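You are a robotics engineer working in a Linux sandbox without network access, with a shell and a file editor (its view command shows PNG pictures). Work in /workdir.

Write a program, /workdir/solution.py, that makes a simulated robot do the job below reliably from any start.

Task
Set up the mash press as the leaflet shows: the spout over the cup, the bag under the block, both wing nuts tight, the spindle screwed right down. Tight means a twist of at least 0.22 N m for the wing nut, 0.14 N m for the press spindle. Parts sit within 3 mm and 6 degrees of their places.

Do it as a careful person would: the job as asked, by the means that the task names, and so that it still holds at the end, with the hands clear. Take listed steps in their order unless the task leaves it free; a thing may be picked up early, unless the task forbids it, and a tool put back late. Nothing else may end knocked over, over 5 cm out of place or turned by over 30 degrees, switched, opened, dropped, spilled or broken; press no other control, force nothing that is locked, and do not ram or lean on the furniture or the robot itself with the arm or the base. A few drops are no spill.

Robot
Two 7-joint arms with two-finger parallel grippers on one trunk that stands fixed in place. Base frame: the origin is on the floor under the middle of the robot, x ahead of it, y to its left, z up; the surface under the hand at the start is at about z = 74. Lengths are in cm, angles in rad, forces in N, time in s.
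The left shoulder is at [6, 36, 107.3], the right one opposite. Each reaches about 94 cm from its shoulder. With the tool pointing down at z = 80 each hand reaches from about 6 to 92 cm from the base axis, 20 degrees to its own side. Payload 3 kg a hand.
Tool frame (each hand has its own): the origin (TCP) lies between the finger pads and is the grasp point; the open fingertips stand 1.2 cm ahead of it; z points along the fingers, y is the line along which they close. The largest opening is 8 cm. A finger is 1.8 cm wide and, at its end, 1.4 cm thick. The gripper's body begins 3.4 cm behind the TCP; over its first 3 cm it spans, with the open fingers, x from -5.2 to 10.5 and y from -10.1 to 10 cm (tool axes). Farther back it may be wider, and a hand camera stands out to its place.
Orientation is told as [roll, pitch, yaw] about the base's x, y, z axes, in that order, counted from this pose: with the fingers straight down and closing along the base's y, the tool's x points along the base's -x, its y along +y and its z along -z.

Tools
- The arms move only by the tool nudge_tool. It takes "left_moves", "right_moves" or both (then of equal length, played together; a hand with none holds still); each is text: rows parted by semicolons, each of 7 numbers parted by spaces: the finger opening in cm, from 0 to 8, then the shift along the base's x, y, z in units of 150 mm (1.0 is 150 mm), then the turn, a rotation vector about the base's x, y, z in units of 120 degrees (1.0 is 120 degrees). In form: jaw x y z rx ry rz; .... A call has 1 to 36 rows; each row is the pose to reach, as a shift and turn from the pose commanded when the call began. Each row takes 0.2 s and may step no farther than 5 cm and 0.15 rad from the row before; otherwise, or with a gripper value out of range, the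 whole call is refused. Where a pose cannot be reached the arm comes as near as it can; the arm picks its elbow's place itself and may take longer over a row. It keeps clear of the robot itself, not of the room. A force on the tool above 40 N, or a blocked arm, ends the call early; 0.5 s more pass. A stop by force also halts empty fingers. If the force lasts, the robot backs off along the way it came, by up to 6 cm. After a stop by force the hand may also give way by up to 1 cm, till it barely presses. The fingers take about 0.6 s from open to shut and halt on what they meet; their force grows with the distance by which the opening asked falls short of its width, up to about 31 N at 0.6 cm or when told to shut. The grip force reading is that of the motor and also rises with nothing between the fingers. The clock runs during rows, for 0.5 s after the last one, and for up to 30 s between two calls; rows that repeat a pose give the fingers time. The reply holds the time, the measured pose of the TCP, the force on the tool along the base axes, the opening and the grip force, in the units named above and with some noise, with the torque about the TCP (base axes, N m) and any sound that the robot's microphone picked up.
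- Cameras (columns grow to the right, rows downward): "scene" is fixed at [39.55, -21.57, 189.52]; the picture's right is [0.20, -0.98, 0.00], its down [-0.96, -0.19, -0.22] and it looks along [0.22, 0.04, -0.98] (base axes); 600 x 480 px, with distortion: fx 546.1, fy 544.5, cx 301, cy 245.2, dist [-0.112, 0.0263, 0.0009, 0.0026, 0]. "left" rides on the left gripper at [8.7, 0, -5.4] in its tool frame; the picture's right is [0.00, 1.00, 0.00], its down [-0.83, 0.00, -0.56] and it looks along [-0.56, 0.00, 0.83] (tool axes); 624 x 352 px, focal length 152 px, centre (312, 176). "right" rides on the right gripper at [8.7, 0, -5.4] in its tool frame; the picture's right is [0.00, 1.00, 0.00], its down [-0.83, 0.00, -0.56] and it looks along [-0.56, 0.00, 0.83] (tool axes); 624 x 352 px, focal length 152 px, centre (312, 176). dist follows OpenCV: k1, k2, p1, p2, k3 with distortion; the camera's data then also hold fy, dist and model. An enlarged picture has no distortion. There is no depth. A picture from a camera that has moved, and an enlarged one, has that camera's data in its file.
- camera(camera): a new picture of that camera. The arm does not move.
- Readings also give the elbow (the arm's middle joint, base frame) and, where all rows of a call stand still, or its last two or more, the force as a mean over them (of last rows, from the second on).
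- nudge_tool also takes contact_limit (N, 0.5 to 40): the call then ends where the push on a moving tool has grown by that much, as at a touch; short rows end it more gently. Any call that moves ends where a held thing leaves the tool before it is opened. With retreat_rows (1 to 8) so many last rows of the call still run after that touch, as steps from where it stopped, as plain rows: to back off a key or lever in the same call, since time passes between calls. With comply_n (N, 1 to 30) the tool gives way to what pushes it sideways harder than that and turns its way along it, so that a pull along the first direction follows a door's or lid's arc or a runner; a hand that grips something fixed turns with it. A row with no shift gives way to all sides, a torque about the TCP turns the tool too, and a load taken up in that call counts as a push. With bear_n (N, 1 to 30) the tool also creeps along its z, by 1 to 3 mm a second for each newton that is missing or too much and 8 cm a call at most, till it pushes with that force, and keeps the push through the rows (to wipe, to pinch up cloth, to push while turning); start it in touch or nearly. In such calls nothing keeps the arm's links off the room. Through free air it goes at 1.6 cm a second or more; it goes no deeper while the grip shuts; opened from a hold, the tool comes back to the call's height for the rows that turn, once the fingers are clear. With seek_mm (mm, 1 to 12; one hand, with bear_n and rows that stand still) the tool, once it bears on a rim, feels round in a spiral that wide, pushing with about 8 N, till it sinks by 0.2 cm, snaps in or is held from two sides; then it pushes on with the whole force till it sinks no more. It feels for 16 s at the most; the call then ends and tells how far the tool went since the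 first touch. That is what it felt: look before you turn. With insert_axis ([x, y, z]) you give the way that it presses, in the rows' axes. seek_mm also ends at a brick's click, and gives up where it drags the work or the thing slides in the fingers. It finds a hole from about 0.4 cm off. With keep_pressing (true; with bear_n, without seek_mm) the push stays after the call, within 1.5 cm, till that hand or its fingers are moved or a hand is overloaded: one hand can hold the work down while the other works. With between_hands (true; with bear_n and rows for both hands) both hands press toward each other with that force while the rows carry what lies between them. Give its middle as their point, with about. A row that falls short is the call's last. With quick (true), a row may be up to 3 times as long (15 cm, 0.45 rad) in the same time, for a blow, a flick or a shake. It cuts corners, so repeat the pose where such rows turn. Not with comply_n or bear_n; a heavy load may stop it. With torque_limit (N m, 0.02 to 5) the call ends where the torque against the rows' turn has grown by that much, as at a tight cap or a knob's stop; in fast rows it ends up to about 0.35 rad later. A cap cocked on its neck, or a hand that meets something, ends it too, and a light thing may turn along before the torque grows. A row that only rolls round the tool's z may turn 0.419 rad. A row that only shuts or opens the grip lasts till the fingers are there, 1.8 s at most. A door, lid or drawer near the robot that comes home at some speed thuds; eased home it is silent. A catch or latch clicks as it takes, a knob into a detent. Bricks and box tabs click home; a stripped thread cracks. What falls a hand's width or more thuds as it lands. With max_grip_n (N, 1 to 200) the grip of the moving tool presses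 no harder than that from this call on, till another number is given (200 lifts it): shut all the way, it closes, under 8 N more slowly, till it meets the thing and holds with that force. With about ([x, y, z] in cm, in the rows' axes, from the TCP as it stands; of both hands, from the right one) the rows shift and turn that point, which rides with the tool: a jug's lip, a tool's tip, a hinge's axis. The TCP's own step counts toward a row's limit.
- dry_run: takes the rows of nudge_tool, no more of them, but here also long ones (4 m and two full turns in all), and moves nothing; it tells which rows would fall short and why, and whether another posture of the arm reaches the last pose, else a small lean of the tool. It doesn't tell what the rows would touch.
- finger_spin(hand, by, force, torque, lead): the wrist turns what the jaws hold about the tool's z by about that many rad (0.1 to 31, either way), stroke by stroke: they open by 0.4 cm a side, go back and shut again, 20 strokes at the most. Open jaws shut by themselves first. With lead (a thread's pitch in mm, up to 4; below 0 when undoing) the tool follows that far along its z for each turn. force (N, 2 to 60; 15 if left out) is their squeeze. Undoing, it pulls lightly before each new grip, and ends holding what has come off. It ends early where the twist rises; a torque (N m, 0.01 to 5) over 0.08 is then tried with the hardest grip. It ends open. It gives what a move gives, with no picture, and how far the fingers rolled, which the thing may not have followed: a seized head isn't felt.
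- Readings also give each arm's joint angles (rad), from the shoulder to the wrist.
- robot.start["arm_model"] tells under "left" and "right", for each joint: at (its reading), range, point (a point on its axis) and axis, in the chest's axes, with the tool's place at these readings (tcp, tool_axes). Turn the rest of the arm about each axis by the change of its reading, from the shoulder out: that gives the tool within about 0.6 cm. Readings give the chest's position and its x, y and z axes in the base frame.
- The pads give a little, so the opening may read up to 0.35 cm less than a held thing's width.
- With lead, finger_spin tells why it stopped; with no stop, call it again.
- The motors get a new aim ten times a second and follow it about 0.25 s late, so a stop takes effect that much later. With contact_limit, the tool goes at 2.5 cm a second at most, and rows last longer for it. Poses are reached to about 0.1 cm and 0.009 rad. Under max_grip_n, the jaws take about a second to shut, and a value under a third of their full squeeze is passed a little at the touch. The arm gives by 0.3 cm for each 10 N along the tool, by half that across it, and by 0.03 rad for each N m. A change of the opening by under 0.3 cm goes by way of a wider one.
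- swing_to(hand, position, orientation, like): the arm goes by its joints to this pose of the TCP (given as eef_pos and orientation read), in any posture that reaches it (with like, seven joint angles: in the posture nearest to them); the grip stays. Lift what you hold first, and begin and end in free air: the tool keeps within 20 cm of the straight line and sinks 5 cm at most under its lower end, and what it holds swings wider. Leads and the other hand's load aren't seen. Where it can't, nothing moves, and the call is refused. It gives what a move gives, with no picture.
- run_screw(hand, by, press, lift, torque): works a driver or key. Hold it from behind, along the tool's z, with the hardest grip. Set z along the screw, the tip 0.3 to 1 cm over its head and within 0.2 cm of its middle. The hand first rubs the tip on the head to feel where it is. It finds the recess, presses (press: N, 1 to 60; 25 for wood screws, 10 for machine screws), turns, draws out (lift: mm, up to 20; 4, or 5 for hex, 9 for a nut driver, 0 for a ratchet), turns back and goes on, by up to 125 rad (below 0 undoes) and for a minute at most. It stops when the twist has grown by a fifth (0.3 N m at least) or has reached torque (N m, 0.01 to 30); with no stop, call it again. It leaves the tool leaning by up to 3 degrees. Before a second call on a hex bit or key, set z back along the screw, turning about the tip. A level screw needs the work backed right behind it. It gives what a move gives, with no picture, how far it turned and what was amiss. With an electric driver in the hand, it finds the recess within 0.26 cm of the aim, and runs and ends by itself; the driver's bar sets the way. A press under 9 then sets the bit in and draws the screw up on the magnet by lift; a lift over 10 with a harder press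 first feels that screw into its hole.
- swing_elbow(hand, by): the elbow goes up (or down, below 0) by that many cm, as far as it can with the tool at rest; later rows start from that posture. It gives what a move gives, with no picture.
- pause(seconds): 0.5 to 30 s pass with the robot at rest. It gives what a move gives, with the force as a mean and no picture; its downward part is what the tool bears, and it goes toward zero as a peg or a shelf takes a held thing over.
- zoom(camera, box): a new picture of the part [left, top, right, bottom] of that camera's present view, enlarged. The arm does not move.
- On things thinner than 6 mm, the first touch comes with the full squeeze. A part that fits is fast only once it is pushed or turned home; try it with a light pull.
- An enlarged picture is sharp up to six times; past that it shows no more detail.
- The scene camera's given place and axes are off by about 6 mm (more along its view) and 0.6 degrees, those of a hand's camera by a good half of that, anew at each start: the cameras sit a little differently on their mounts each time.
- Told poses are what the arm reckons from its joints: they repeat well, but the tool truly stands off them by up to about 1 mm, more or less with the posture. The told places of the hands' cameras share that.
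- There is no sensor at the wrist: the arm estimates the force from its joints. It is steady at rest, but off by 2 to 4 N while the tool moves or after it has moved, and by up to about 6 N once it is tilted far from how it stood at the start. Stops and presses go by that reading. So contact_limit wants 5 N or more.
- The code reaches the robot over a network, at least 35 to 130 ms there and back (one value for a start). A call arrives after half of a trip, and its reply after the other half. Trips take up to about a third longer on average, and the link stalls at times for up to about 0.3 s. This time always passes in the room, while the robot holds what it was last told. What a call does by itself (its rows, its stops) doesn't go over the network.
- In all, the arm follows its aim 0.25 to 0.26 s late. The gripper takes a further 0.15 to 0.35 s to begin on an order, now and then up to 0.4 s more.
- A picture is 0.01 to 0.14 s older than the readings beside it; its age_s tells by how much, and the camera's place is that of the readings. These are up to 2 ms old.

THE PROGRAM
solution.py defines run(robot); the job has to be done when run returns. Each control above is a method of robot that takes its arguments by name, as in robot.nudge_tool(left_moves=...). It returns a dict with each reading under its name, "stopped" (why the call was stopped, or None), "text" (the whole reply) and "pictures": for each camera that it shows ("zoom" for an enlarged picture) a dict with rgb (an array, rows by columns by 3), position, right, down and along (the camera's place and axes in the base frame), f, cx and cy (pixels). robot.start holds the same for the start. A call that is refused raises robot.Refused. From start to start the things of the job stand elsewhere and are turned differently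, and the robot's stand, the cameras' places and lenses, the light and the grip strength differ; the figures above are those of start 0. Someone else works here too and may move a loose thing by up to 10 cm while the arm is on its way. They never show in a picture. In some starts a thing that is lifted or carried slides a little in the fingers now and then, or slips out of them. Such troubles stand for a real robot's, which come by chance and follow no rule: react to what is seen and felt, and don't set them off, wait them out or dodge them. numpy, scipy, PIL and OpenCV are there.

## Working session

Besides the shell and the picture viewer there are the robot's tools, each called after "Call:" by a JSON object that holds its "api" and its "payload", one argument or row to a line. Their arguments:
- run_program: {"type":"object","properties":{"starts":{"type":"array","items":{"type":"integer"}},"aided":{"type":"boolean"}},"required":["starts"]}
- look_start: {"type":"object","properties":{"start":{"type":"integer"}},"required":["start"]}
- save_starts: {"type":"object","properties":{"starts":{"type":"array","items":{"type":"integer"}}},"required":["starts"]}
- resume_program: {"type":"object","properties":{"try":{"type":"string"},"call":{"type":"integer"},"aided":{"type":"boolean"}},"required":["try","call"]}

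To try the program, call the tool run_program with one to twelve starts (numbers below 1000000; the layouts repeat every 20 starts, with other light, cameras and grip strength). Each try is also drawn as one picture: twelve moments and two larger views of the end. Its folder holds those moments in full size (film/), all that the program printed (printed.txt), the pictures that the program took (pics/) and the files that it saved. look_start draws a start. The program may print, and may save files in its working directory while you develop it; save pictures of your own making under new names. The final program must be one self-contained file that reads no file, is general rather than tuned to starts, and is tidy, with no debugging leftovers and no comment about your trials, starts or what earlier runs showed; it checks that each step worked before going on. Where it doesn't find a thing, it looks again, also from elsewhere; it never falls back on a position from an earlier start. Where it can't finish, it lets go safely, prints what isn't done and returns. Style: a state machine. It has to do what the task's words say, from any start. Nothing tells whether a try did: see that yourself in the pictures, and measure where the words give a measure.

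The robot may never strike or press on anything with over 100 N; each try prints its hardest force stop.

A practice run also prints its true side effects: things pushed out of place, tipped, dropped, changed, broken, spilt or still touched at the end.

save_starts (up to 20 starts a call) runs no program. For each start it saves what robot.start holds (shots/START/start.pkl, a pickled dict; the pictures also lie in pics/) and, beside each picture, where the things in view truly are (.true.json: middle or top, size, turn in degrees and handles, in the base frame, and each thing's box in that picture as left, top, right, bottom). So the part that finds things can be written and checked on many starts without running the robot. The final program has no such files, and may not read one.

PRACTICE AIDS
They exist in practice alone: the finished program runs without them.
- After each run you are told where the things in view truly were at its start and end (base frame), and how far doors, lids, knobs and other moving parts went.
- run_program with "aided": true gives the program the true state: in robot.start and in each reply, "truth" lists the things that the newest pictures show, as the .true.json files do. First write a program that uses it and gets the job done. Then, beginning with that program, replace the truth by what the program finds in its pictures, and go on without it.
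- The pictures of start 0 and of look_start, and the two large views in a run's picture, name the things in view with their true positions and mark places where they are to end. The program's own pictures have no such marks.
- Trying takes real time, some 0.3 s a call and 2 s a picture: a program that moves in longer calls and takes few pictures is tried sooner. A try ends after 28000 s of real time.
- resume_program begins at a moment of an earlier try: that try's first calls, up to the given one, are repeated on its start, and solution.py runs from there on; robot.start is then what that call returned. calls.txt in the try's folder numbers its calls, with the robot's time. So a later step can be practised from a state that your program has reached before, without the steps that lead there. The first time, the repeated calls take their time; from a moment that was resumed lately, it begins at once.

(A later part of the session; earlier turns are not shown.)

```bash
cd /workdir; cat src/50_scene.py src/60_plan.py
```

```text
# --------------------------------------------------------------------------------------- scene

SURE = 0.5      # the belief that it takes to find a thing
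LIKELY = 0.35   # and to confirm one where it is expected


@dataclass
class Thread:
    """How a part is screwed down."""
    pitch: float
    torque: float               # the reading to stop at, well above what counts as tight
    hold: Hold


NUT_THREAD = Thread(0.125, 0.6, Hold(yawed(PI / 2, z=1.6), 1.8, 5.5))
SPINDLE_THREAD = Thread(0.3, 0.45, Hold(pose(z=9.5), 4.55, 6.2, 20))


@dataclass(eq=False)
class Thing:
    """Something on the table. A part of the press also has a seat, in the press's frame."""
    name: str
    seat: np.ndarray = None
    guide: "Thing" = None       # what it is centred on
    mouth: float = 0.0          # this far above its seat it enters its guide
    caught: float = 0.0         # from this far above its seat it slides home by itself
    drop: float = 0.0           # this far above its seat it is let go at the latest
    thread: Thread = None
    place: np.ndarray = None
    tight: bool = False
    done: bool = False
    setbacks: int = 0
    failures: list = field(default_factory=list)    # tool poses that came to nothing

    @property
    def kind(self):
        return KINDS[self.name]

    @property
    def keyed(self):
        """Whether it matters how it is turned in its seat."""
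        return self.name in ("pan", "beam")

    @property
    def press_on(self):
        return 0.0 if self.name == "bag" else 0.3


class Scene:
    """All that is known to stand on the table."""

    def __init__(self):
        press = self.press = Thing("press", np.eye(4))
        barrel = Thing("barrel", pose(z=4.9), press, 0.6, 0.35)
        beam = Thing("beam", pose(z=SHOULDER), press, 3.6, 3.25)
        self.parts = [
            Thing("cup", pose(RING, z=0.6), press, 0.5, 0.3),
            Thing("pan", pose(z=BED), press, 0.7, 0.4),
            barrel,
            Thing("bag", pose(z=5.4), barrel, 6.1, 4.0, 3.4),
            Thing("block", pose(z=10.6), barrel, 0.9, 0.55),
            beam,
            *[Thing("nut", pose(y=y, z=18.0), press, 1.6, 1.2, 0.7, NUT_THREAD) for y in (-POST, POST)],
            Thing("spindle", pose(z=14.2), beam, 4.6, 2.0, 1.2, SPINDLE_THREAD),
        ]
        others = [Thing(name) for name in ("leaflet", "leaflet", "new stone", "old stone", "holder")]
        self.things = [self.press, *others, *self.parts]

    def seat_of(self, part):
        """Where the part is to end: as in the leaflet, but centred on its guide as that stands."""
        nominal = self.press.place @ part.guide.seat
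        return pose(*(part.guide.place - nominal)[:2, 3]) @ self.press.place @ part.seat

    def known(self, *but):
        return [thing for thing in self.things if thing not in but and thing.place is not None]

    def solids(self, *but):
        return [solid for thing in self.known(*but) for solid in placed(thing.kind.pieces, thing.place)]

    def cloud(self, *but):
        return np.concatenate([carry(thing.place, thing.kind.cloud) for thing in self.known(*but)])

    def find(self, thing, views):
        """Looks for the thing in the pictures, among all else that is known."""
        others = self.solids(thing)
        found = [place for merit, place in search(views, thing.kind, others) if merit > SURE
                 and np.mean(distance(others, carry(place, thing.kind.skin)) < 0.1) < 0.25]
        thing.place = found[0] if found else None
        return thing.place is not None

    def find_all(self, views):
        """Large things go first, as they explain what would pass for small ones."""
        for thing in sorted(self.things, key=lambda thing: -thing.kind.size):
            if thing.place is None:
                self.find(thing, views)


# ------------------------------------------------------------------------------------ planning

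PITCHES = 0.15 * np.arange(-5, 6)
FAR = 2.0
HOVER = 6.0
STAGING_COST = 1.0


def gap_to(pieces, tool, points):
    """How near the points come to pieces that ride with the tool; FAR at the most."""
    local = (points - tool[:3, 3]) @ tool[:3, :3]
    local = local[(local[:, 2] > -10.4 - FAR) & (np.abs(local[:, 1]) < 10.2 + FAR)
                  & (np.abs(local[:, 0] - 2.85) < 8.05 + FAR) & (local[:, 2] < 1.2 + FAR)]
    return distance(placed(pieces), local).min(initial=FAR)


def lowest(pieces, tool):
    """The height above the table of the lowest corner of boxes that ride with the tool."""
    return min(tool[2] @ piece.frame[:, 3] - np.abs(tool[2, :3]) @ piece.half for piece in pieces) - TABLE


def detours(start, goal):
    """The stops of ways to the goal: straight, or in a curve to come in from one side."""
    yield [start, goal]
    for radius, angle, aside in product((11, 18), np.arange(12) * PI / 6, (-9, 0, 9)):
        gate = shifted(goal, radius * np.cos(angle), radius * np.sin(angle))
        bend = shifted((start + gate) / 2, *unit((gate - start)[1::-1]) * (aside, -aside))
        if all(41 < x < 86 and -52 < y < max(start[1], goal[1]) + 3 for x, y in (gate[:2], bend[:2])):
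            yield [start, bend, gate, goal]


class Relief:
    """The height of what stands on the table, each thing taken 1.1 cm wider all round."""
    CORNER, CELL = np.array([0.0, -120.0]), 0.25

    def __init__(self, points):
        heights = np.zeros((520, 800), np.float32)
        np.maximum.at(heights, self.cells(points), points[:, 2] - TABLE)
        self.heights = cv2.dilate(heights, cv2.getStructuringElement(cv2.MORPH_ELLIPSE, (9, 9)))

    def cells(self, points):
        cells = ((points[..., :2] - self.CORNER) / self.CELL).astype(int).clip(0, (519, 799))
        return cells[..., 0], cells[..., 1]

    def under(self, points):
        return self.heights[self.cells(points)]


@dataclass
class Plan:
    """One pick and place: to the thing's seat, or to a better spot on the table."""
    hand: Hand
    hold: Hold
    grasp: np.ndarray           # the stance in which the thing is gripped
    held: np.ndarray            # the thing's pose in the tool frame once it is gripped
    cost: float
    release: np.ndarray = None  # the stance in which it is let go
    seats: bool = False
    seen: np.ndarray = None     # the thing's pose in the tool frame by its outline alone
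    misses: int = 0


class Planner:
    """Chooses grasps and paths for one thing, keeping clear of all the others."""

    def __init__(self, scene, thing=None):
        self.scene, self.thing = scene, thing
        self.points = scene.cloud(thing)
        self.tree = cKDTree(self.points)

    def room(self, hand, stance, pieces, load=None):
        """The joints' ease and the clearance of arm, hand and load (points in the tool frame)."""
        ease, links = hand.posture(stance)
        tool = tool_pose(stance)
        if ease < 0.03 or lowest(pieces, tool) < 0.15:
            return -1.0, -1.0
        beside = np.minimum(self.tree.query(links, distance_upper_bound=12)[0], links[:, 2] - TABLE)
        gaps = [gap_to(pieces, tool, self.points), (beside - GIRTHS).min() / (1.5 + lean_of(stance))]
        if load is not None:
            gaps.append(self.tree.query(carry(tool, load), distance_upper_bound=FAR)[0].min())
        return ease, min(gaps)

    def cost(self, hand, stance, hold):
        """The risk of a stance with open fingers; endless where it is out of the question."""
        ease, gap = self.room(hand, stance, hold.gripper)
        if gap < 0.12:
            return np.inf
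        return (1.5 * max(0.5 - ease, 0) + 0.5 * max(1 / gap - 1 / 1.3, 0)
                + 0.02 * abs(stance[3] - hand.bearing(tool_pose(stance)) - 0.4 * hand.sign))

    def reaches(self, hands, place):
        """Ways to grip the thing at this place, not yet checked, the plainest first."""
        plans = []
        for hold in self.thing.kind.holds:
            frame = place @ hold.frame
            slope = np.arcsin(np.clip(frame[2, 0], -1, 1))
            for side, pitch in product((-1, 1), PITCHES if abs(slope) < 0.35 else ()):
                tool = (yawed(yaw_of(frame), *frame[:3, 3]) @ pose(turn=(0, -slope, 0))
                        @ pose(turn=(pitch, 0, 0)) @ yawed(side * PI / 2) @ FINGERS_DOWN @ pose(z=-hold.back))
                lift = max(hold.floor + 0.25 - lowest(hold.gripper[:6], tool), 0.0)
                tool[2, 3] += lift
                for skew in hold.skews if lift < 0.8 else ():
                    turned = yawed(skew, *frame[:2, 3]) @ pose(*-frame[:2, 3]) @ tool
                    failed = sum(np.linalg.norm((turned - other)[:3] * (8, 8, 8, 1)) < 4
                                 for other in self.thing.failures)
                    cost = hold.risk + 0.8 * (abs(pitch) + abs(skew) + lift) + 0.6 * failed
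                    plans += [Plan(hand, hold, hand.stance_for(turned), inverse(tool) @ place,
                                   cost + 0.3 * (hand.sign < 0)) for hand in hands]
        return sorted(plans, key=lambda plan: plan.cost)

    def grasp_cost(self, plan, place):
        """The cost of a plan with the risk of its grasp added."""
        own = carry(place, self.thing.kind.cloud)
        cost = self.cost(plan.hand, plan.grasp, plan.hold)
        if np.isinf(cost) or gap_to(plan.hold.gripper, tool_pose(plan.grasp), own) < 0.1:
            return np.inf
        if plan.hand.posture(shifted(plan.grasp, z=HOVER))[0] < 0:
            return np.inf
        return plan.cost + cost

    def best_release(self, plan, places):
        """The cost and the stance of the best way to put the held thing at one of these places."""
        options = [(np.inf, None)]
        for place in places:
            stance = plan.hand.stance_for(place @ inverse(plan.held))
            if lean_of(stance) < 0.85 and plan.hand.posture(shifted(stance, z=HOVER))[0] > 0:
                options.append((self.cost(plan.hand, stance, plan.hold) + lean_of(stance), stance))
        return min(options, key=lambda option: option[0])

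    def direct(self, hand, place, limit=np.inf):
        """The best plan that takes the thing from this place to its seat, if any is below limit."""
        seat = self.scene.seat_of(self.thing) @ pose(z=self.thing.drop)
        step = {"pan": 2 * PI, "beam": PI}.get(self.thing.name, PI / 16)
        seats = [seat @ yawed(yaw) for yaw in np.arange(0, 2 * PI, step)]
        best, known = None, {}
        for plan in self.reaches([hand], place):
            if plan.hold.seats and plan.cost < limit and (cost := self.grasp_cost(plan, place)) < limit:
                key = (plan.held[:3, 2:] if len(seats) > 2 else plan.held).round(2).tobytes()
                if key not in known:
                    known[key] = self.best_release(plan, seats)
                cost += known[key][0] + 4 * max(plan.held[0, 2] - 0.2, 0)   # its foot is to stay in view
                if cost < limit:
                    limit = cost
                    best = replace(plan, cost=limit, release=known[key][1], seats=True)
        return best

    def spots(self, start):
        """Free spots on the table within easy reach of the right hand, the best first."""
        grid = np.array(list(product(range(44, 66, 2), range(-50, 14, 2))), float)
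        free = cKDTree(self.points[:, :2]).query(grid)[0]
        merit = np.minimum(free, 13) - 0.06 * np.linalg.norm(grid - start, axis=1)
        merit -= 0.1 * np.abs(grid[:, 0] - 54)
        spots = []
        for spot in grid[np.argsort(-merit)]:
            if all(np.linalg.norm(spot - other) > 7 for other in spots):
                spots.append(spot)
        return spots[:5]

    def staged(self, plan, right):
        """The plan with a spot on the table added, from which the right hand can go on."""
        kind, place = self.thing.kind, tool_pose(plan.grasp) @ plan.held
        middle = carry(place, kind.cloud).mean(axis=0)
        best = None
        for spot in self.spots(middle[:2]):
            moved = [yawed(yaw, *spot) @ pose(*-middle[:2]) @ place for yaw in np.arange(12) * PI / 6]
            moved = [other for other in moved
                     if self.tree.query(carry(other, kind.cloud), distance_upper_bound=FAR)[0].min() > 1.5]
            for places in [[other] for other in moved] if kind.period_at(place) else [moved]:
                cost, release = self.best_release(plan, places)
                limit = (best.cost if best else 99.0) - plan.cost - cost
                onward = limit > 0 and self.direct(right, places[0], limit)
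                if onward:
                    best = replace(plan, cost=plan.cost + cost + onward.cost, release=release)
            if best:
                return best
        return None

    def plan(self, hands):
        """The best next pick and place for the thing; None if there is none."""
        right, place = hands[0], self.thing.place
        direct = self.direct(right, place)
        if direct and direct.cost < STAGING_COST + 0.6:
            return direct
        grasps = []
        for plan in self.reaches(hands, place):
            if len(grasps) < 3 or plan.cost < grasps[2].cost:
                grasps = sorted([*grasps, replace(plan, cost=self.grasp_cost(plan, place))],
                                key=lambda plan: plan.cost)
        for plan in grasps[:3]:
            staged = np.isfinite(plan.cost) and self.staged(plan, right)
            if staged:
                return direct if direct and direct.cost < staged.cost + STAGING_COST else staged
        return direct

    def path(self, hand, goal, held=None):
        """Stances that lead to the goal; None if there is no way."""
        start, pieces = hand.stance, gripper(max(hand.jaw, hand.width))
        load = None if held is None else carry(held, self.thing.kind.skin)
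        low = [] if held is None else self.low_ways(start, goal, pieces, load)
        for floor, gap, choice in ((2.0, 1.0, low), (7.0, 1.5, self.high_ways(hand, start, goal))):
            for ways in choice:
                if all(self.passable(hand, stance, pieces, load, floor, gap)
                       for stance in between(ways, 2.0, 0.2)):
                    return [*ways, goal]
        return None

    def passable(self, hand, stance, pieces, load, floor, gap):
        tool = tool_pose(stance)
        bottom = lowest(pieces, tool) if load is None else carry(tool, load)[:, 2].min() - TABLE
        return bottom > floor and self.room(hand, stance, pieces, load)[1] > gap

    @staticmethod
    def high_ways(hand, start, goal):
        """Ways up, across and down, the lowest first."""
        middle = stance_at(*hand.shoulder[:2] + 56 * unit((start + goal)[:2] / 2 - hand.shoulder[:2]),
                           0.0, (start[3] + goal[3]) / 2)
        for stops, height in product(([start, goal], [start, middle, goal]), TABLE + np.arange(10, 39, 4)):
            yield [np.r_[stop[:2], max(stop[2], height), stop[3:]] for stop in stops]

    def low_ways(self, start, goal, pieces, load):
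        """Ways on which a load stays low and over bare table; where a fall does least harm first."""
        relief, body = Relief(self.points), np.vstack([load, skin(pieces, 1.5)[0]])
        options = []
        for stops in detours(start * (1, 1, 0, 1, 1, 1), goal * (1, 1, 0, 1, 1, 1)):
            ways = np.array([stops[0], *between(stops, 2.0, 0.13)])
            points = np.array([carry(tool_pose(stance), body) for stance in ways])
            ground = relief.under(points)
            for floor in (3.0, 8.0, 14.0):
                need = TABLE + (np.maximum(ground + 2.0, floor) - points[..., 2]).max(axis=1)
                need = np.maximum(ndimage.maximum_filter1d(need, 3), np.r_[start[2], 0 * need[2:], goal[2]])
                heights = np.minimum(np.maximum.accumulate(need), np.maximum.accumulate(need[::-1])[::-1])
                fall = heights + points[:, :len(load), 2].min(axis=1) - TABLE
                harm = np.where(ground[:, :len(load)].max(axis=1) > 0, 3 * fall + 5, fall)
                rows = 1 + np.abs(np.diff(heights, prepend=start[2])) / 4
                rows[-1] += (heights[-1] - goal[2]) / 4
                options.append((harm @ rows, np.c_[ways[:, :2], heights, ways[:, 3:]]))
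        return [ways for _, ways in sorted(options, key=lambda option: option[0])]
```

```bash
cd /workdir; cat src/70_job.py; cat hooks.py; cat devlib.py; cat summ.py sec.sh
```

```text
# ------------------------------------------------------------------------------------- the job

State = Enum("State", "SURVEY CHOOSE SEARCH PLAN APPROACH GRIP CARRY SET_DOWN SEAT INSPECT SCREW FINISH END")

# Stances from which the hands overlook the table: x, y, yaw, pitch.
TOURS = {
    "left": [(50, 14, 0.0, 0.25), (72, 8, -0.3, 0.0), (64, 14, -1.57, 0.1), (66, 10, -3.0, 0.2)],
    "right": [(50, -32, 0.0, 0.25), (66, -66, -0.2, 0.0), (76, -46, 0.0, 0.0), (74, -18, 0.3, 0.1),
              (64, -28, 1.57, 0.0), (72, -38, 3.0, 0.15), (62, -22, -1.3, 0.0)],
}
# Where to aim beside a seat after one miss, after two, and so on.
ASIDE = [(0.0, 0.0)] + [(radius * np.cos(angle), radius * np.sin(angle))
                        for radius in (0.13, 0.28) for angle in np.arange(6) * PI / 3]
MAX_SETBACKS = 6
TOUCH = 7.0
GRIPPED = (0.5, 0.5, 0.0, 0.0, 0.0, 0.03)
SHAKEN = (0.3, 0.3, 0.3, 0.005, 0.005, 0.005)
IN_FINGERS = (0.3, 0.1, 0.3, 0.05, 0.15, 0.05)
ANY_WAY = (0.5, 0.5, 0.5, 0.05, 0.05, 0.3)


class Job:
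    """The state machine: each state is a method that returns the next state."""

    def __init__(self, robot):
        self.link = Link(robot)
        self.hands = self.right, self.left = Hand(self.link, "right"), Hand(self.link, "left")
        self.scene = Scene()
        self.part = self.step = None
        self.tours = 0

    def run(self, state=State.SURVEY):
        while state is not State.END:
            state = getattr(self, state.name.lower())()

    def setback(self, why, state):
        """Goes on in that state, unless this part has had its share of trouble."""
        print(f"{self.part.name}: {why}")
        self.part.setbacks += 1
        return state if self.part.setbacks <= MAX_SETBACKS else State.FINISH

    def park(self, hand):
        home = stance_at(34, -50 * hand.sign, TABLE + 38)
        if not hand.is_at(home, 2.0):
            here = hand.stance
            path = self.scene.known() and Planner(self.scene).path(hand, home)
            hand.move(*path or [shifted(here, z=max(home[2] - here[2], 0)), home])

    @property
    def lookout(self):
        """The stance from which the left hand's camera sees the press from the side."""
        return stance_at(*self.scene.press.place[:2, 3] + (-11, 30), TABLE + 30, -1.22, -0.8)

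    def man_lookout(self):
        """Takes the left hand to its lookout, if the right one leaves room; tells whether it is there."""
        if not self.left.is_at(self.lookout) and self.right.stance[1] < self.lookout[1] - 20:
            self.left.lift_elbow()
            if path := Planner(self.scene).path(self.left, self.lookout):
                self.left.move(*path)
        return self.left.is_at(self.lookout)

    def side_view(self, points, screens):
        """A picture from the lookout, its camera's pose put right by the press in it."""
        press = self.scene.press
        posts = press.kind.skin[press.kind.skin[:, 2] > 9]
        view = self.left.look(np.vstack([points, carry(press.place, posts)]))
        seen = refine([view], press.kind, press.place, self.scene.solids(press) + screens, 0.5, SHAKEN)
        view.told = press.place @ inverse(seen) @ view.told
        return view

    def travel(self, hand, goal, held=None):
        """Takes the hand to the goal over all that is on the table; tells whether it got there."""
        if hand is self.left:
            self.park(self.right)
        elif not (self.left.is_at(self.lookout) and goal[1] < self.lookout[1] - 20):
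            self.park(self.left)
        hand.lift_elbow()
        path = Planner(self.scene, None if held is None else self.part).path(hand, goal, held)
        return bool(path) and not hand.move(*path) and hand.is_at(goal)

    def look_round(self, hand, place, height, points=None, turns=(-0.5, 1.1)):
        """Pictures from several sides, taken with the hand that high over the place."""
        reach = place[:2, 3] - hand.shoulder[:2]
        x, y = hand.shoulder[:2] + unit(reach) * min(np.linalg.norm(reach), 74)
        yaws = hand.bearing(place) + hand.sign * np.array(turns)
        if abs(yaws[0] - hand.stance[3]) > abs(yaws[-1] - hand.stance[3]):
            yaws = yaws[::-1]
        return [hand.look(points) for yaw in yaws
                if self.travel(hand, stance_at(x, y, TABLE + height, yaw))]

    def tour(self, hand):
        """Pictures of the hand's side of the table; each tour takes them from other places."""
        x0, y0, z0, yaw0 = ((0, 0, 32, 0.0), (-4, 5, 33, 0.3), (-3, -5, 35, -0.3))[self.tours % 3]
        views = []
        for x, y, yaw, pitch in TOURS[hand.side]:
            hand.move(stance_at(x + x0, y + y0, TABLE + z0, yaw + yaw0, pitch), step=4.8)
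            views.append(hand.look())
        if hand.white is None:
            hand.white = table_grey(views)
        return views

    def gauge_press(self, views):
        """Measures the press from all round, and by it how the cameras sit on the hands."""
        press = self.scene.press
        for slack in (0.8, 0.5):
            press.place = refine(views[self.right], press.kind, press.place, (), slack, mount_of=self.right)
        close = self.look_round(self.right, press.place, STUD_TIP + 7, carry(press.place, press.kind.skin),
                                (np.arange(4) - 1) * PI / 2)
        press.place = refine(views[self.right] + close, press.kind, press.place, (), 0.2, mount_of=self.right)
        for slack in (0.8, 0.5):
            refine(views[self.left], press.kind, press.place, (), slack, FIXED, mount_of=self.left)

    def survey(self):
        """Finds all that is not yet seated."""
        views = {}
        for hand, other in ((self.left, self.right), (self.right, self.left)):
            self.park(other)
            if self.scene.known():
                self.park(hand)
            views[hand] = self.tour(hand)
        self.tours += 1
        if self.scene.press.place is None:
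            if not self.scene.find(self.scene.press, views[self.right]):
                return State.SURVEY if self.tours < 3 else State.FINISH
            self.gauge_press(views)
        for part in self.scene.parts:
            if not part.done:
                part.place = None
        self.scene.find_all(views[self.right] + views[self.left])
        return State.CHOOSE

    def choose(self):
        self.part = next((part for part in self.scene.parts if not part.done), None)
        if self.part is None:
            return State.FINISH
        if self.part.place is None:
            print(f"{self.part.name}: not found on the table")
            return State.INSPECT
        return State.PLAN

    def search(self):
        """Looks for the part round the place where it was last known to be."""
        hand = self.left if self.part.place[1, 3] > 15 else self.right
        views = self.look_round(hand, self.part.place, 27)
        return State.PLAN if views and self.scene.find(self.part, views) else State.SURVEY

    def plan(self):
        self.step = Planner(self.scene, self.part).plan(self.hands)
        return State.APPROACH if self.step else self.setback("no way to grip it", State.SURVEY)

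    def approach(self):
        """Takes the open hand over the part, and looks whether and where exactly it lies."""
        part, step, hand = self.part, self.step, self.step.hand
        if part.thread and step.seats:
            self.man_lookout()
        hand.jaw = step.hold.opening
        if not self.travel(hand, shifted(step.grasp, z=HOVER)):
            part.failures.append(tool_pose(step.grasp))
            return self.setback("could not get over it", State.SEARCH)
        views, others = [hand.look(carry(part.place, part.kind.halo_and_skin))], self.scene.solids(part)
        place = refine(views, part.kind, part.place, others, 0.8)
        if belief(views, part.kind, place, others) < LIKELY:
            return self.setback("it is not where it was", State.SEARCH)
        step.grasp = stance_of(place @ inverse(part.place) @ tool_pose(step.grasp), step.grasp[3])
        part.place = place
        if np.isinf(Planner(self.scene, part).grasp_cost(step, place)):
            return self.setback("no room for the fingers", State.PLAN)
        return State.GRIP

    def grip(self):
        """Lowers the fingers round the part, shuts them and measures how it sits in them."""
        part, step, hand = self.part, self.step, self.step.hand
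        hand.lift_elbow()
        blocked = (hand.move(shifted(step.grasp, z=HOVER - 0.5), shifted(step.grasp, z=2.5), contact_limit=TOUCH)
                   or hand.move(step.grasp, step=0.3, contact_limit=TOUCH))
        if not blocked and hand.is_at(step.grasp):
            hand.set_jaw(0.0, max_grip_n=step.hold.force)
            if hand.holds(step.hold):
                place, others = hand.tool @ step.held, self.scene.solids(part)
                views = [hand.look(carry(place, part.kind.halo_and_skin))]
                part.place = refine(views, part.kind, place, others, 0.3, GRIPPED)
                step.held = inverse(hand.tool) @ part.place
                step.seen = inverse(hand.tool) @ refine(views, part.kind, part.place, others, 0.0,
                                                        IN_FINGERS, hand.tool)
                return State.CARRY
            hand.set_jaw(step.hold.opening)
        part.failures.append(tool_pose(step.grasp))
        hand.move(shifted(hand.aim, z=HOVER))
        return self.setback("could not grip it", State.SEARCH)

    def carry(self):
        part, step, hand = self.part, self.step, self.step.hand
        height = part.mouth - part.drop + 2.5 if step.seats else 2.0
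        arrived = self.travel(hand, shifted(step.release, z=height), step.held)
        if not hand.holds(step.hold):
            return self.lost(State.SEARCH)
        if not arrived:
            return self.put_back("could not carry it over")
        return State.SEAT if step.seats else State.SET_DOWN

    def lost(self, state):
        hand = self.step.hand
        self.part.place = hand.tool @ self.step.held
        hand.set_jaw(self.step.hold.opening)
        return self.setback("it slipped from the fingers", state)

    def put_back(self, why):
        """Sends the held part back to where it was taken; failing that, it goes down right here."""
        step = self.step
        print(f"{self.part.name}: {why}")
        self.part.setbacks += 1
        self.part.failures.append(tool_pose(step.grasp))
        if step.release is step.grasp:
            step.release = np.r_[step.hand.stance[:2], step.grasp[2], step.hand.stance[3:]]
            return State.SET_DOWN
        step.release, step.seats = step.grasp, False
        return State.CARRY

    def let_go(self):
        hand, opening = self.step.hand, self.step.hold.opening
        hand.set_jaw(opening)
        self.part.place = hand.tool @ self.step.held
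        hand.move(shifted(hand.aim, z=1.5), step=0.75)

    def set_down(self):
        hand = self.step.hand
        hand.lift_elbow()
        hand.move(shifted(self.step.release, z=-0.2), step=0.3, contact_limit=TOUCH)
        self.let_go()
        return State.SEARCH if self.part.setbacks <= MAX_SETBACKS else State.FINISH

    def sight(self):
        """Looks whether the held part has slid in the fingers, and where a loose guide stands."""
        part, step, hand, guide = self.part, self.step, self.step.hand, self.part.guide
        part.place, loose = hand.tool @ step.seen, guide is not self.scene.press
        points, near = carry(part.place, part.kind.halo_and_skin), carry(guide.place, guide.kind.skin)
        near = near[np.linalg.norm((near - part.place[:3, 3])[:, :2], axis=1) < 6 * loose]
        views = [hand.look(np.vstack([points, near]))]
        fingers = views[0].fingers
        if part.thread and self.man_lookout():
            views.append(self.side_view(points, fingers))
        seen = inverse(hand.tool) @ refine(views, part.kind, part.place, self.scene.solids(part) + fingers,
                                           0.5, IN_FINGERS, hand.tool)
        slid = np.linalg.norm(carry(seen, part.kind.skin) - carry(step.seen, part.kind.skin), axis=1).max()
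        self.note(slid=slid, change=inverse(step.seen) @ seen, place=hand.tool @ step.held, seen=hand.tool @ seen)
        if len(views) > 1:
            step.held = step.seen = seen
        elif slid > 0.3:
            step.held, step.seen = seen @ inverse(step.seen) @ step.held, seen
        part.place = hand.tool @ step.held
        if loose:
            guide.place = refine(views, guide.kind, guide.place, self.scene.solids(guide) + fingers, 0.2, SLIDING)

    def seat(self):
        """Lowers the held part home by touch; after a miss it rises to aim a little aside."""
        part, step, hand = self.part, self.step, self.step.hand
        hand.lift_elbow()
        self.sight()
        seat = self.scene.seat_of(part)
        turn = yaw_of(inverse(seat) @ part.place)
        turn -= wrap(turn, part.kind.period) if part.keyed else 0.0
        goal = shifted(stance_of(seat @ yawed(turn) @ inverse(step.held), hand.stance[3]), *ASIDE[step.misses])
        hand.move(shifted(goal, z=part.mouth + 1.6))
        hand.move(shifted(goal, z=part.mouth + 0.7), step=0.25, contact_limit=TOUCH)
        hand.move(shifted(goal, z=part.drop - part.press_on), step=0.25, contact_limit=TOUCH)
        if hand.holds(step.hold) and hand.stance[2] - goal[2] < part.caught:
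            self.let_go()
            return State.INSPECT
        if hand.holds(step.hold):
            hand.move(shifted(goal, z=part.mouth + 2.0), step=0.6)
        if not hand.holds(step.hold):
            return self.lost(State.INSPECT)
        step.misses += 1
        return State.SEAT if step.misses < len(ASIDE) else self.put_back("it does not go in")

    def note(self, **things):
        pass

    def inspect(self):
        """Looks whether the part sits in its seat, and for a screw, how far down it is."""
        part, kind = self.part, self.part.kind
        seat, others = self.scene.seat_of(part), self.scene.solids(part)
        rises = spaced(0.0, part.mouth, 0.6)
        points = np.vstack([carry(seat @ pose(z=rise), kind.halo_and_skin) for rise in rises])
        views = self.look_round(self.right, seat, max(points[:, 2].max() - TABLE, STUD_TIP + 1) + 3, points)
        yaws = [0.0] if part.name == "beam" else kind.yaws(seat)
        place = likeliest(views, kind, [seat @ yawed(yaw, z=rise) for yaw, rise in product(yaws, rises)],
                          others, 0.15)
        if part.name != "bag":      # in the barrel it shows no edges that could be measured
            place = refine(views, kind, place, others, 0.4, ANY_WAY)
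        self.note(seen=place, place=seat)
        if belief(views, kind, place, others) < LIKELY:
            if part.place is None:
                return self.setback("it is not in its seat", State.SURVEY)
            return self.setback("it is not in its seat", State.SEARCH)
        error = inverse(seat) @ place
        part.place = place if kind.period else place @ yawed(-yaw_of(place))
        if part.thread and error[2, 3] < part.caught:
            if not part.tight:
                return State.SCREW
            if error[2, 3] > 0.35:
                part.tight = False
                return self.setback("it is not right down", State.SCREW)
        elif (np.hypot(*error[:2, 3]) > 0.3 or error[2, 3] > 0.35 or tilt_of(error) > 0.07
              or part.keyed and abs(yaw_of(error)) > 0.07):
            return self.setback("it sits askew", State.PLAN)
        part.done = True
        return State.CHOOSE

    def screw(self):
        """Turns the part by half turns, gripping anew for each, till it is tight."""
        part, hand, thread = self.part, self.right, self.part.thread
        lowest_grip = self.scene.seat_of(part) @ thread.hold.frame
        grip = part.place @ thread.hold.frame
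        last, floor = hand.bearing(grip) - 0.7, lowest_grip[2, 3]
        stance = stance_at(*lowest_grip[:2, 3], np.clip(grip[2, 3], floor, floor + part.drop),
                           last + (yaw_of(grip) + PI / 2 - last) % PI)
        hand.jaw = thread.hold.opening
        if (not self.travel(hand, shifted(stance, z=4)) or hand.move(shifted(stance, z=1), contact_limit=TOUCH)
                or hand.move(stance, step=0.25, contact_limit=TOUCH)):
            return self.setback("could not get the fingers round it", State.INSPECT)
        for _ in range(24):
            if stance[3] < last + 0.3:
                hand.set_jaw(thread.hold.opening)
                stance[3] += PI
                hand.roll_to(stance)
            hand.set_jaw(0.0, max_grip_n=thread.hold.force)
            if not hand.holds(thread.hold):
                break
            stance[2:4] = max(stance[2] - thread.pitch * (stance[3] - last) / (2 * PI), floor), last
            if hand.roll_to(stance, torque_limit=0.3):
                stance[3] = hand.aim[3]
                part.tight = self.tighten(stance, thread.torque)
                if part.tight:
                    break
        hand.set_jaw(thread.hold.opening)
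        hand.move(shifted(hand.aim, z=4))
        return State.INSPECT if part.tight else self.setback("it did not get tight", State.INSPECT)

    def tighten(self, stance, torque):
        """Turns the stance on in small steps till the twist is there; tells whether it came."""
        for _ in range(15):
            if self.right.twist() > torque:
                return True
            stance[3] -= 0.06
            self.right.roll_to(stance)
        return False

    def finish(self):
        for hand in self.hands:
            self.park(hand)
        left = [part.name for part in self.scene.parts if not part.done]
        print("Not done: " + ", ".join(left) if left else "The press is set up.")
        return State.END


def run(robot):
    Job(robot).run()


# ================= DEV HOOKS =================
import pickle, os, time, json, sys
np.set_printoptions(precision=2, suppress=True, linewidth=200)
def vec(P): return np.r_[P[:3,3],np.degrees(Rotation.from_matrix(P[:3,:3]).as_rotvec())]
_print=print; LOG=open('log.txt','w') if 'runs' in os.getcwd() else None
def log(*a):
    if LOG: _print(*a,file=LOG,flush=True)
def print(*a):
    log(*a)
    if not str(a[0]).startswith((' ','==')): _print(*a)
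class Spy:
    def __init__(s,robot,n=0): s.r=robot; s.start=robot.start; s.Refused=robot.Refused; s.n=n; s.truth=None
    def __getattr__(s,name):
        def f(**k):
            r=getattr(s.r,name)(**k); s.n+=1
            if r.get('truth') is not None: s.truth=r['truth']
            if name=='nudge_tool':
                h='left' if 'left_moves' in k else 'right'; rows=k[h+'_moves'].count(';')+1
                extra=[l for l in r['text'].split('\n') if not l.startswith(('time','left_','right_','chest','left joints','right joints','stopped'))]
                log(f"   #{s.n} t={r['time']:.0f} {h[0]} n{rows} p={r[h+'_eef_pos']} o={r[h+'_orientation']} F={r[h+'_ft_force']} Tz={r[h+'_ft_torque'][2]} w={r[h+'_gripper_width']} el={r[h+'_elbow'][2]:.0f} q5={r[h+'_joint angles'][4]:.1f}",(r['stopped'] or '')[:110],*extra)
            elif name=='swing_elbow': log(f"   #{s.n} elbow {r[k['hand']+'_elbow']} q5={r[k['hand']+'_joint angles'][4]:.1f}",r['stopped'])
            return r
        return f
VIEWS=[]
_look=Hand.look
def look(self,points=None):
    v=_look(self,points); spy=self.link.robot
    VIEWS.append(dict(n=spy.n,side=self.side,tool=v.tool,width=self.width,rgb=v.rgb.astype(np.uint8),focal=v.focal,centre=v.centre,told=v.told,truth=spy.truth))
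    v.n=spy.n
    return v
Hand.look=look
_belief=belief
LOUD=[True]
def belief(views,kind,place,screens=()):
    b=_belief(views,kind,place,screens)
    if sys._getframe(1).f_code.co_name!='search' or 'self' in sys._getframe(1).f_locals: print(f'   belief {b:.2f} edge {edge_match(views,kind,place,screens):.2f} colour {colour_match(views,kind,place,screens):.2f} spill {spill(views,kind,place,screens):.2f} views',[v.n for v in views])
    return b
NAMES={'cup':'drip cup','pan':'drip pan','barrel':'perforated barrel','bag':'cassava mash bag','block':'pressing block','beam':'cross beam','nut':'wing nut','spindle':'press spindle'}
MID={'cup':(0,0,1.8),'pan':(-1.7,0,1),'barrel':(0,0,3.3),'bag':(0,0,2.6),'block':(0,0,1.8),'beam':(0,0,1.4),'nut':(0,0,1.2),'spindle':(0,0,5)}
def vs_truth(job,place):
    c=carry(place,np.array(MID[job.part.name],float)); T=[t for t in job.link.robot.truth or [] if t['name']==NAMES[job.part.name]]
    if not T: return f'{c}'
    t=min(T,key=lambda t:np.linalg.norm(t['centre']-c)); return f"{c} tilt {np.degrees(tilt_of(place)):.1f} | true {t['centre']} yaw {t['yaw']} tilt {t['tilt']} err {c-t['centre']}"
def note(self,seen=None,place=None,slid=None,change=None,**k):
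    if slid is not None: print('   held',vs_truth(self,place),f'slid {slid:.2f} change',vec(change),'\n   own ',vs_truth(self,seen))
    elif seen is not None: print('   seen',vs_truth(self,seen),'off seat',vec(inverse(place)@seen))
    for a,b in k.items(): print('   ',a,b)
Job.note=note
def snapshot(job,state):
    st=job.part and job.step and dict(vars(job.step),hand=job.step.hand.side,hold=job.part.kind.holds.index(job.step.hold) if job.step.hold in job.part.kind.holds else None)
    return dict(n=job.link.robot.n,state=state.name,tours=job.tours,part=job.part and job.scene.parts.index(job.part),step=st,
        hands={h.side:(h.mount,h.white,h.jaw) for h in job.hands},
        things=[{k:getattr(t,k) for k in('place','tight','done','setbacks')}|dict(failures=list(t.failures)) for t in job.scene.things])
def restore(job,s):
    job.tours=s['tours']; job.part=None if s['part'] is None else job.scene.parts[s['part']]
    for h in job.hands: h.mount,h.white,h.jaw=s['hands'][h.side]; h.aim=h.stance
    for t,d in zip(job.scene.things,s['things']): vars(t).update(d)
    if s['step'] and s['step']['hold'] is not None:
        job.step=Plan(**dict(s['step'],hand=job.right if s['step']['hand']=='right' else job.left,hold=job.part.kind.holds[s['step']['hold']]))
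    return State[s['state']]
def run(robot):
    spy=Spy(robot); snaps=[]; state=State.SURVEY
    cfg=json.load(open('/workdir/dev.json'))
    if robot.start['time']>0.5:
        old=pickle.load(open(f"/workdir/runs/{cfg['try']}/snaps.pkl",'rb')); s=[s for s in old if s['n']==cfg['call']][cfg.get('which',0)]
        first=pickle.load(open('/workdir/shots/0/start.pkl','rb')); spy.n=cfg['call']
        spy.start=pickle.load(open(f"/workdir/runs/{cfg['try']}/first.pkl",'rb'))
        job=Job(spy); job.link.call('pause',seconds=0.5); state=restore(job,s)
    else: job=Job(spy)
    pickle.dump(spy.start,open('first.pkl','wb'))
    for name in State:
        if name is State.END: continue
        def wrapped(f=getattr(job,name.name.lower()),name=name):
            snaps.append(snapshot(job,name)); pickle.dump(snaps,open('snaps.pkl','wb'))
            print(f"== {name.name} {job.part.name if job.part else ''} @{spy.n} t={job.link.reply['time']:.0f}")
            if [name.name,job.part and job.part.name]==cfg.get('stop'): return State.END
            t0=time.process_time(); nxt=f()
            if name is State.SURVEY: print('   found',[(t.name,None if t.place is None else vec(t.place)[[0,1,5]].round(1).tolist()) for t in job.scene.things],'\n   press',vec(job.scene.press.place) if job.scene.press.place is not None else None,'mount',vec(job.right.mount))
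            if name is State.PLAN and job.step: p=job.step; print(f"   plan {p.hand.side} hold {job.part.kind.holds.index(p.hold)} cost {p.cost:.1f} grasp {p.grasp} release {p.release} seats {p.seats} cpu {time.process_time()-t0:.1f}")
            if name in(State.APPROACH,State.GRIP,State.SEARCH) and job.part.place is not None: print('   place',vs_truth(job,job.part.place))
            if name is State.SEAT and job.part.guide.name!='press': print('   guide',vec(job.part.guide.place))
            return nxt
        setattr(job,name.name.lower(),wrapped)
    try: job.run(state) if state is not State.SURVEY else job.run()
    finally: pickle.dump(VIEWS,open('views.pkl','wb'))
import pickle,glob,time,sys,os,types
from PIL import Image, ImageDraw
from mont import montage
for f in sorted(glob.glob('/workdir/src/*.py')): exec(compile(open(f).read(),f,'exec'))
np.set_printoptions(precision=2,suppress=True,linewidth=170)
STARTS=list(range(20))
def true_pose(t):
    n=t['name']; x,y,z=t['centre']; a=np.radians(t['yaw'])
    if n=='drip cup': return 'cup',yawed(0,x,y,z-1.8)
    if n=='perforated barrel': return 'barrel',yawed(0,x,y,z-3.3)
    if n=='cassava mash bag': return 'bag',yawed(a,x,y,z-2.6)
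    if n=='pressing block': return 'block',yawed(0,x,y,z-1.8)
    if n=='cross beam': return 'beam',yawed(a-PI/2,x,y,z-1.4)
    if n=='wing nut': return 'nut',yawed(a,x,y,z-1.2)
    if n=='drip pan': return 'pan',yawed(a+PI/2,x,y,z-1.0)@pose(1.7)
    if n=='press spindle': return 'spindle',yawed(a,x,y,z)@pose(turn=(np.radians(t['tilt']),0,0))@pose(z=-5)
    return n,yawed(a,x,y,z)
def load(run):
    L=pickle.load(open(f'/workdir/runs/{run}/log.pkl','rb'))
    H={s:types.SimpleNamespace(side=s,mount=np.eye(4),white=None) for s in('left','right')}; V=[];T={}
    for l in L:
        h=H[l['hand']]; h.tool=l['tool']; h.width=l['width']; v=View(l,h); v.log=l; V.append(v)
        for t in l.get('truth') or []: T[t['name'],tuple(t['centre'])]=true_pose(t)
    return H,V,list(T.values())
def draw(v,items,scale=1):
    im=Image.fromarray(v.rgb.astype(np.uint8)); im=im.resize((int(im.width*scale),int(im.height*scale)),Image.BICUBIC); d=ImageDraw.Draw(im)
    for kind,P,*rest in items:
        t=Trace(v,KINDS[kind] if isinstance(kind,str) else kind,P,rest[0] if rest else ())
        for u,w in (t.pixels+.5)*scale: d.rectangle((u-.5,w-.5,u+.5,w+.5),fill=(0,255,0))
    return im
def vec(P): return np.r_[P[:3,3],np.degrees(Rotation.from_matrix(P[:3,:3]).as_rotvec())]
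def loadc(k):
    H,V,T=load(f'020_start{k}')
    for h in H.values(): h.white=table_grey([v for v in V if v.hand is h])
    P,H['left'].mount,H['right'].mount=pickle.load(open(f'/workdir/tmp/cal{k}.pkl','rb'))
    return H,V,T,P
def crop(v,items,c,r,size=460):
    m=v.project(np.array(c,float)); rp=r*v.scale(np.array(c,float)); s=size/(2*rp)
    return draw(v,items,s).crop(tuple(int(x*s) for x in (*(m-rp),*(m+rp))))
def fake_link(k=0):
    st=pickle.load(open(f'/workdir/shots/{k}/start.pkl','rb'))
    return Link(types.SimpleNamespace(start=st))
def load_run(run):
    """views, snaps and hands of a dev run"""
    L=pickle.load(open(f'/workdir/runs/{run}/views.pkl','rb')); S=pickle.load(open(f'/workdir/runs/{run}/snaps.pkl','rb'))
    H={s:types.SimpleNamespace(side=s,mount=S[-1]['hands'][s][0],white=S[-1]['hands'][s][1]) for s in('left','right')}; V={}
    for l in L:
        h=H[l['side']]; h.tool=l['tool']; h.width=l['width']; t=l['told']
        v=View(dict(rgb=l['rgb'],f=l['focal'],cx=l['centre'][0]+.5,cy=l['centre'][1]+.5,position=t[:3,3],right=t[:3,0],down=t[:3,1],along=t[:3,2]),h); v.log=l; v.n=l['n']; V[l['n']]=v
    return V,S,H
def scene_at(S,n,which=0):
    s=[s for s in S if s['n']==n][which]; sc=Scene()
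    for t,d in zip(sc.things,s['things']): vars(t).update(d)
    return sc,s
def stack(ims,cols=1):
    w=max(i.width for i in ims); h=max(i.height for i in ims); o=Image.new('RGB',(w*cols,h*-(-len(ims)//cols)))
    for k,i in enumerate(ims): o.paste(i,(k%cols*w,k//cols*h))
    return o
import sys,re,glob,pickle,numpy as np
for d in sorted(sum([glob.glob(f'/workdir/runs/{a}*') for a in sys.argv[1:]],[])):
    try: L=open(d+'/log.txt').read().split('\n')
    except Exception: continue
    out=[];st=None;prev=None;miss={};plans=[];errs=[]
    for i,l in enumerate(L):
        if l.startswith('=='):
            w=l.split(); prev=st; st=(w[1],w[2]); at=w[-2]
            if st==prev and st[0]=='SEAT': miss[st[1]]=miss.get(st[1],0)+1
        elif l and not l.startswith(' '): out.append(f'[{at}] '+l)
        elif 'slid' in l:
            s=float(re.search(r'slid (\S+)',l)[1])
            if s>0.25: out.append(f"[{at}] {st[1]} slid {s} "+l[l.index('change'):].replace('  ',' '))
        elif l.startswith('   belief') and st[0] in('APPROACH','INSPECT'):
            b=float(l.split()[1])
            if .2<b<.45: out.append(f'[{at}] {st} belief {b}')
        elif l.startswith('   plan'): w=l.split(); plans.append(f"{st[1][:2]}{w[1][0].upper()}{w[3]}{'' if 'seats True' in l else '>'}")
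        elif 'leant' in l or 'above 40' in l or 'blocked' in l: out.append(f'[{at}] '+l[-150:])
        elif 'STOP' in l or 'stopped in' in l:
            if st[0] not in('SEAT','SCREW','SET_DOWN') and 'left the tool' not in l: out.append(f'[{at}] {st} stop '+l[l.index('stopped'):][:90])
    print(d.split('/')[-1],' '.join(plans),'| misses',miss); [print('    ',o) for o in out]
#!/bin/bash
# sec.sh run "START regex" "END regex"
awk -v a="$2" -v b="$3" '$0~a&&!d{p=1} p&&$0~b&&n>0{p=0;d=1} p{print;n++}' /workdir/runs/$1/log.txt | sed -E 's/stopped in row ([0-9]+) \((right|left) hand\): (.{28}).*/STOP r\1 \3/' | cut -c1-${4:-170}
```

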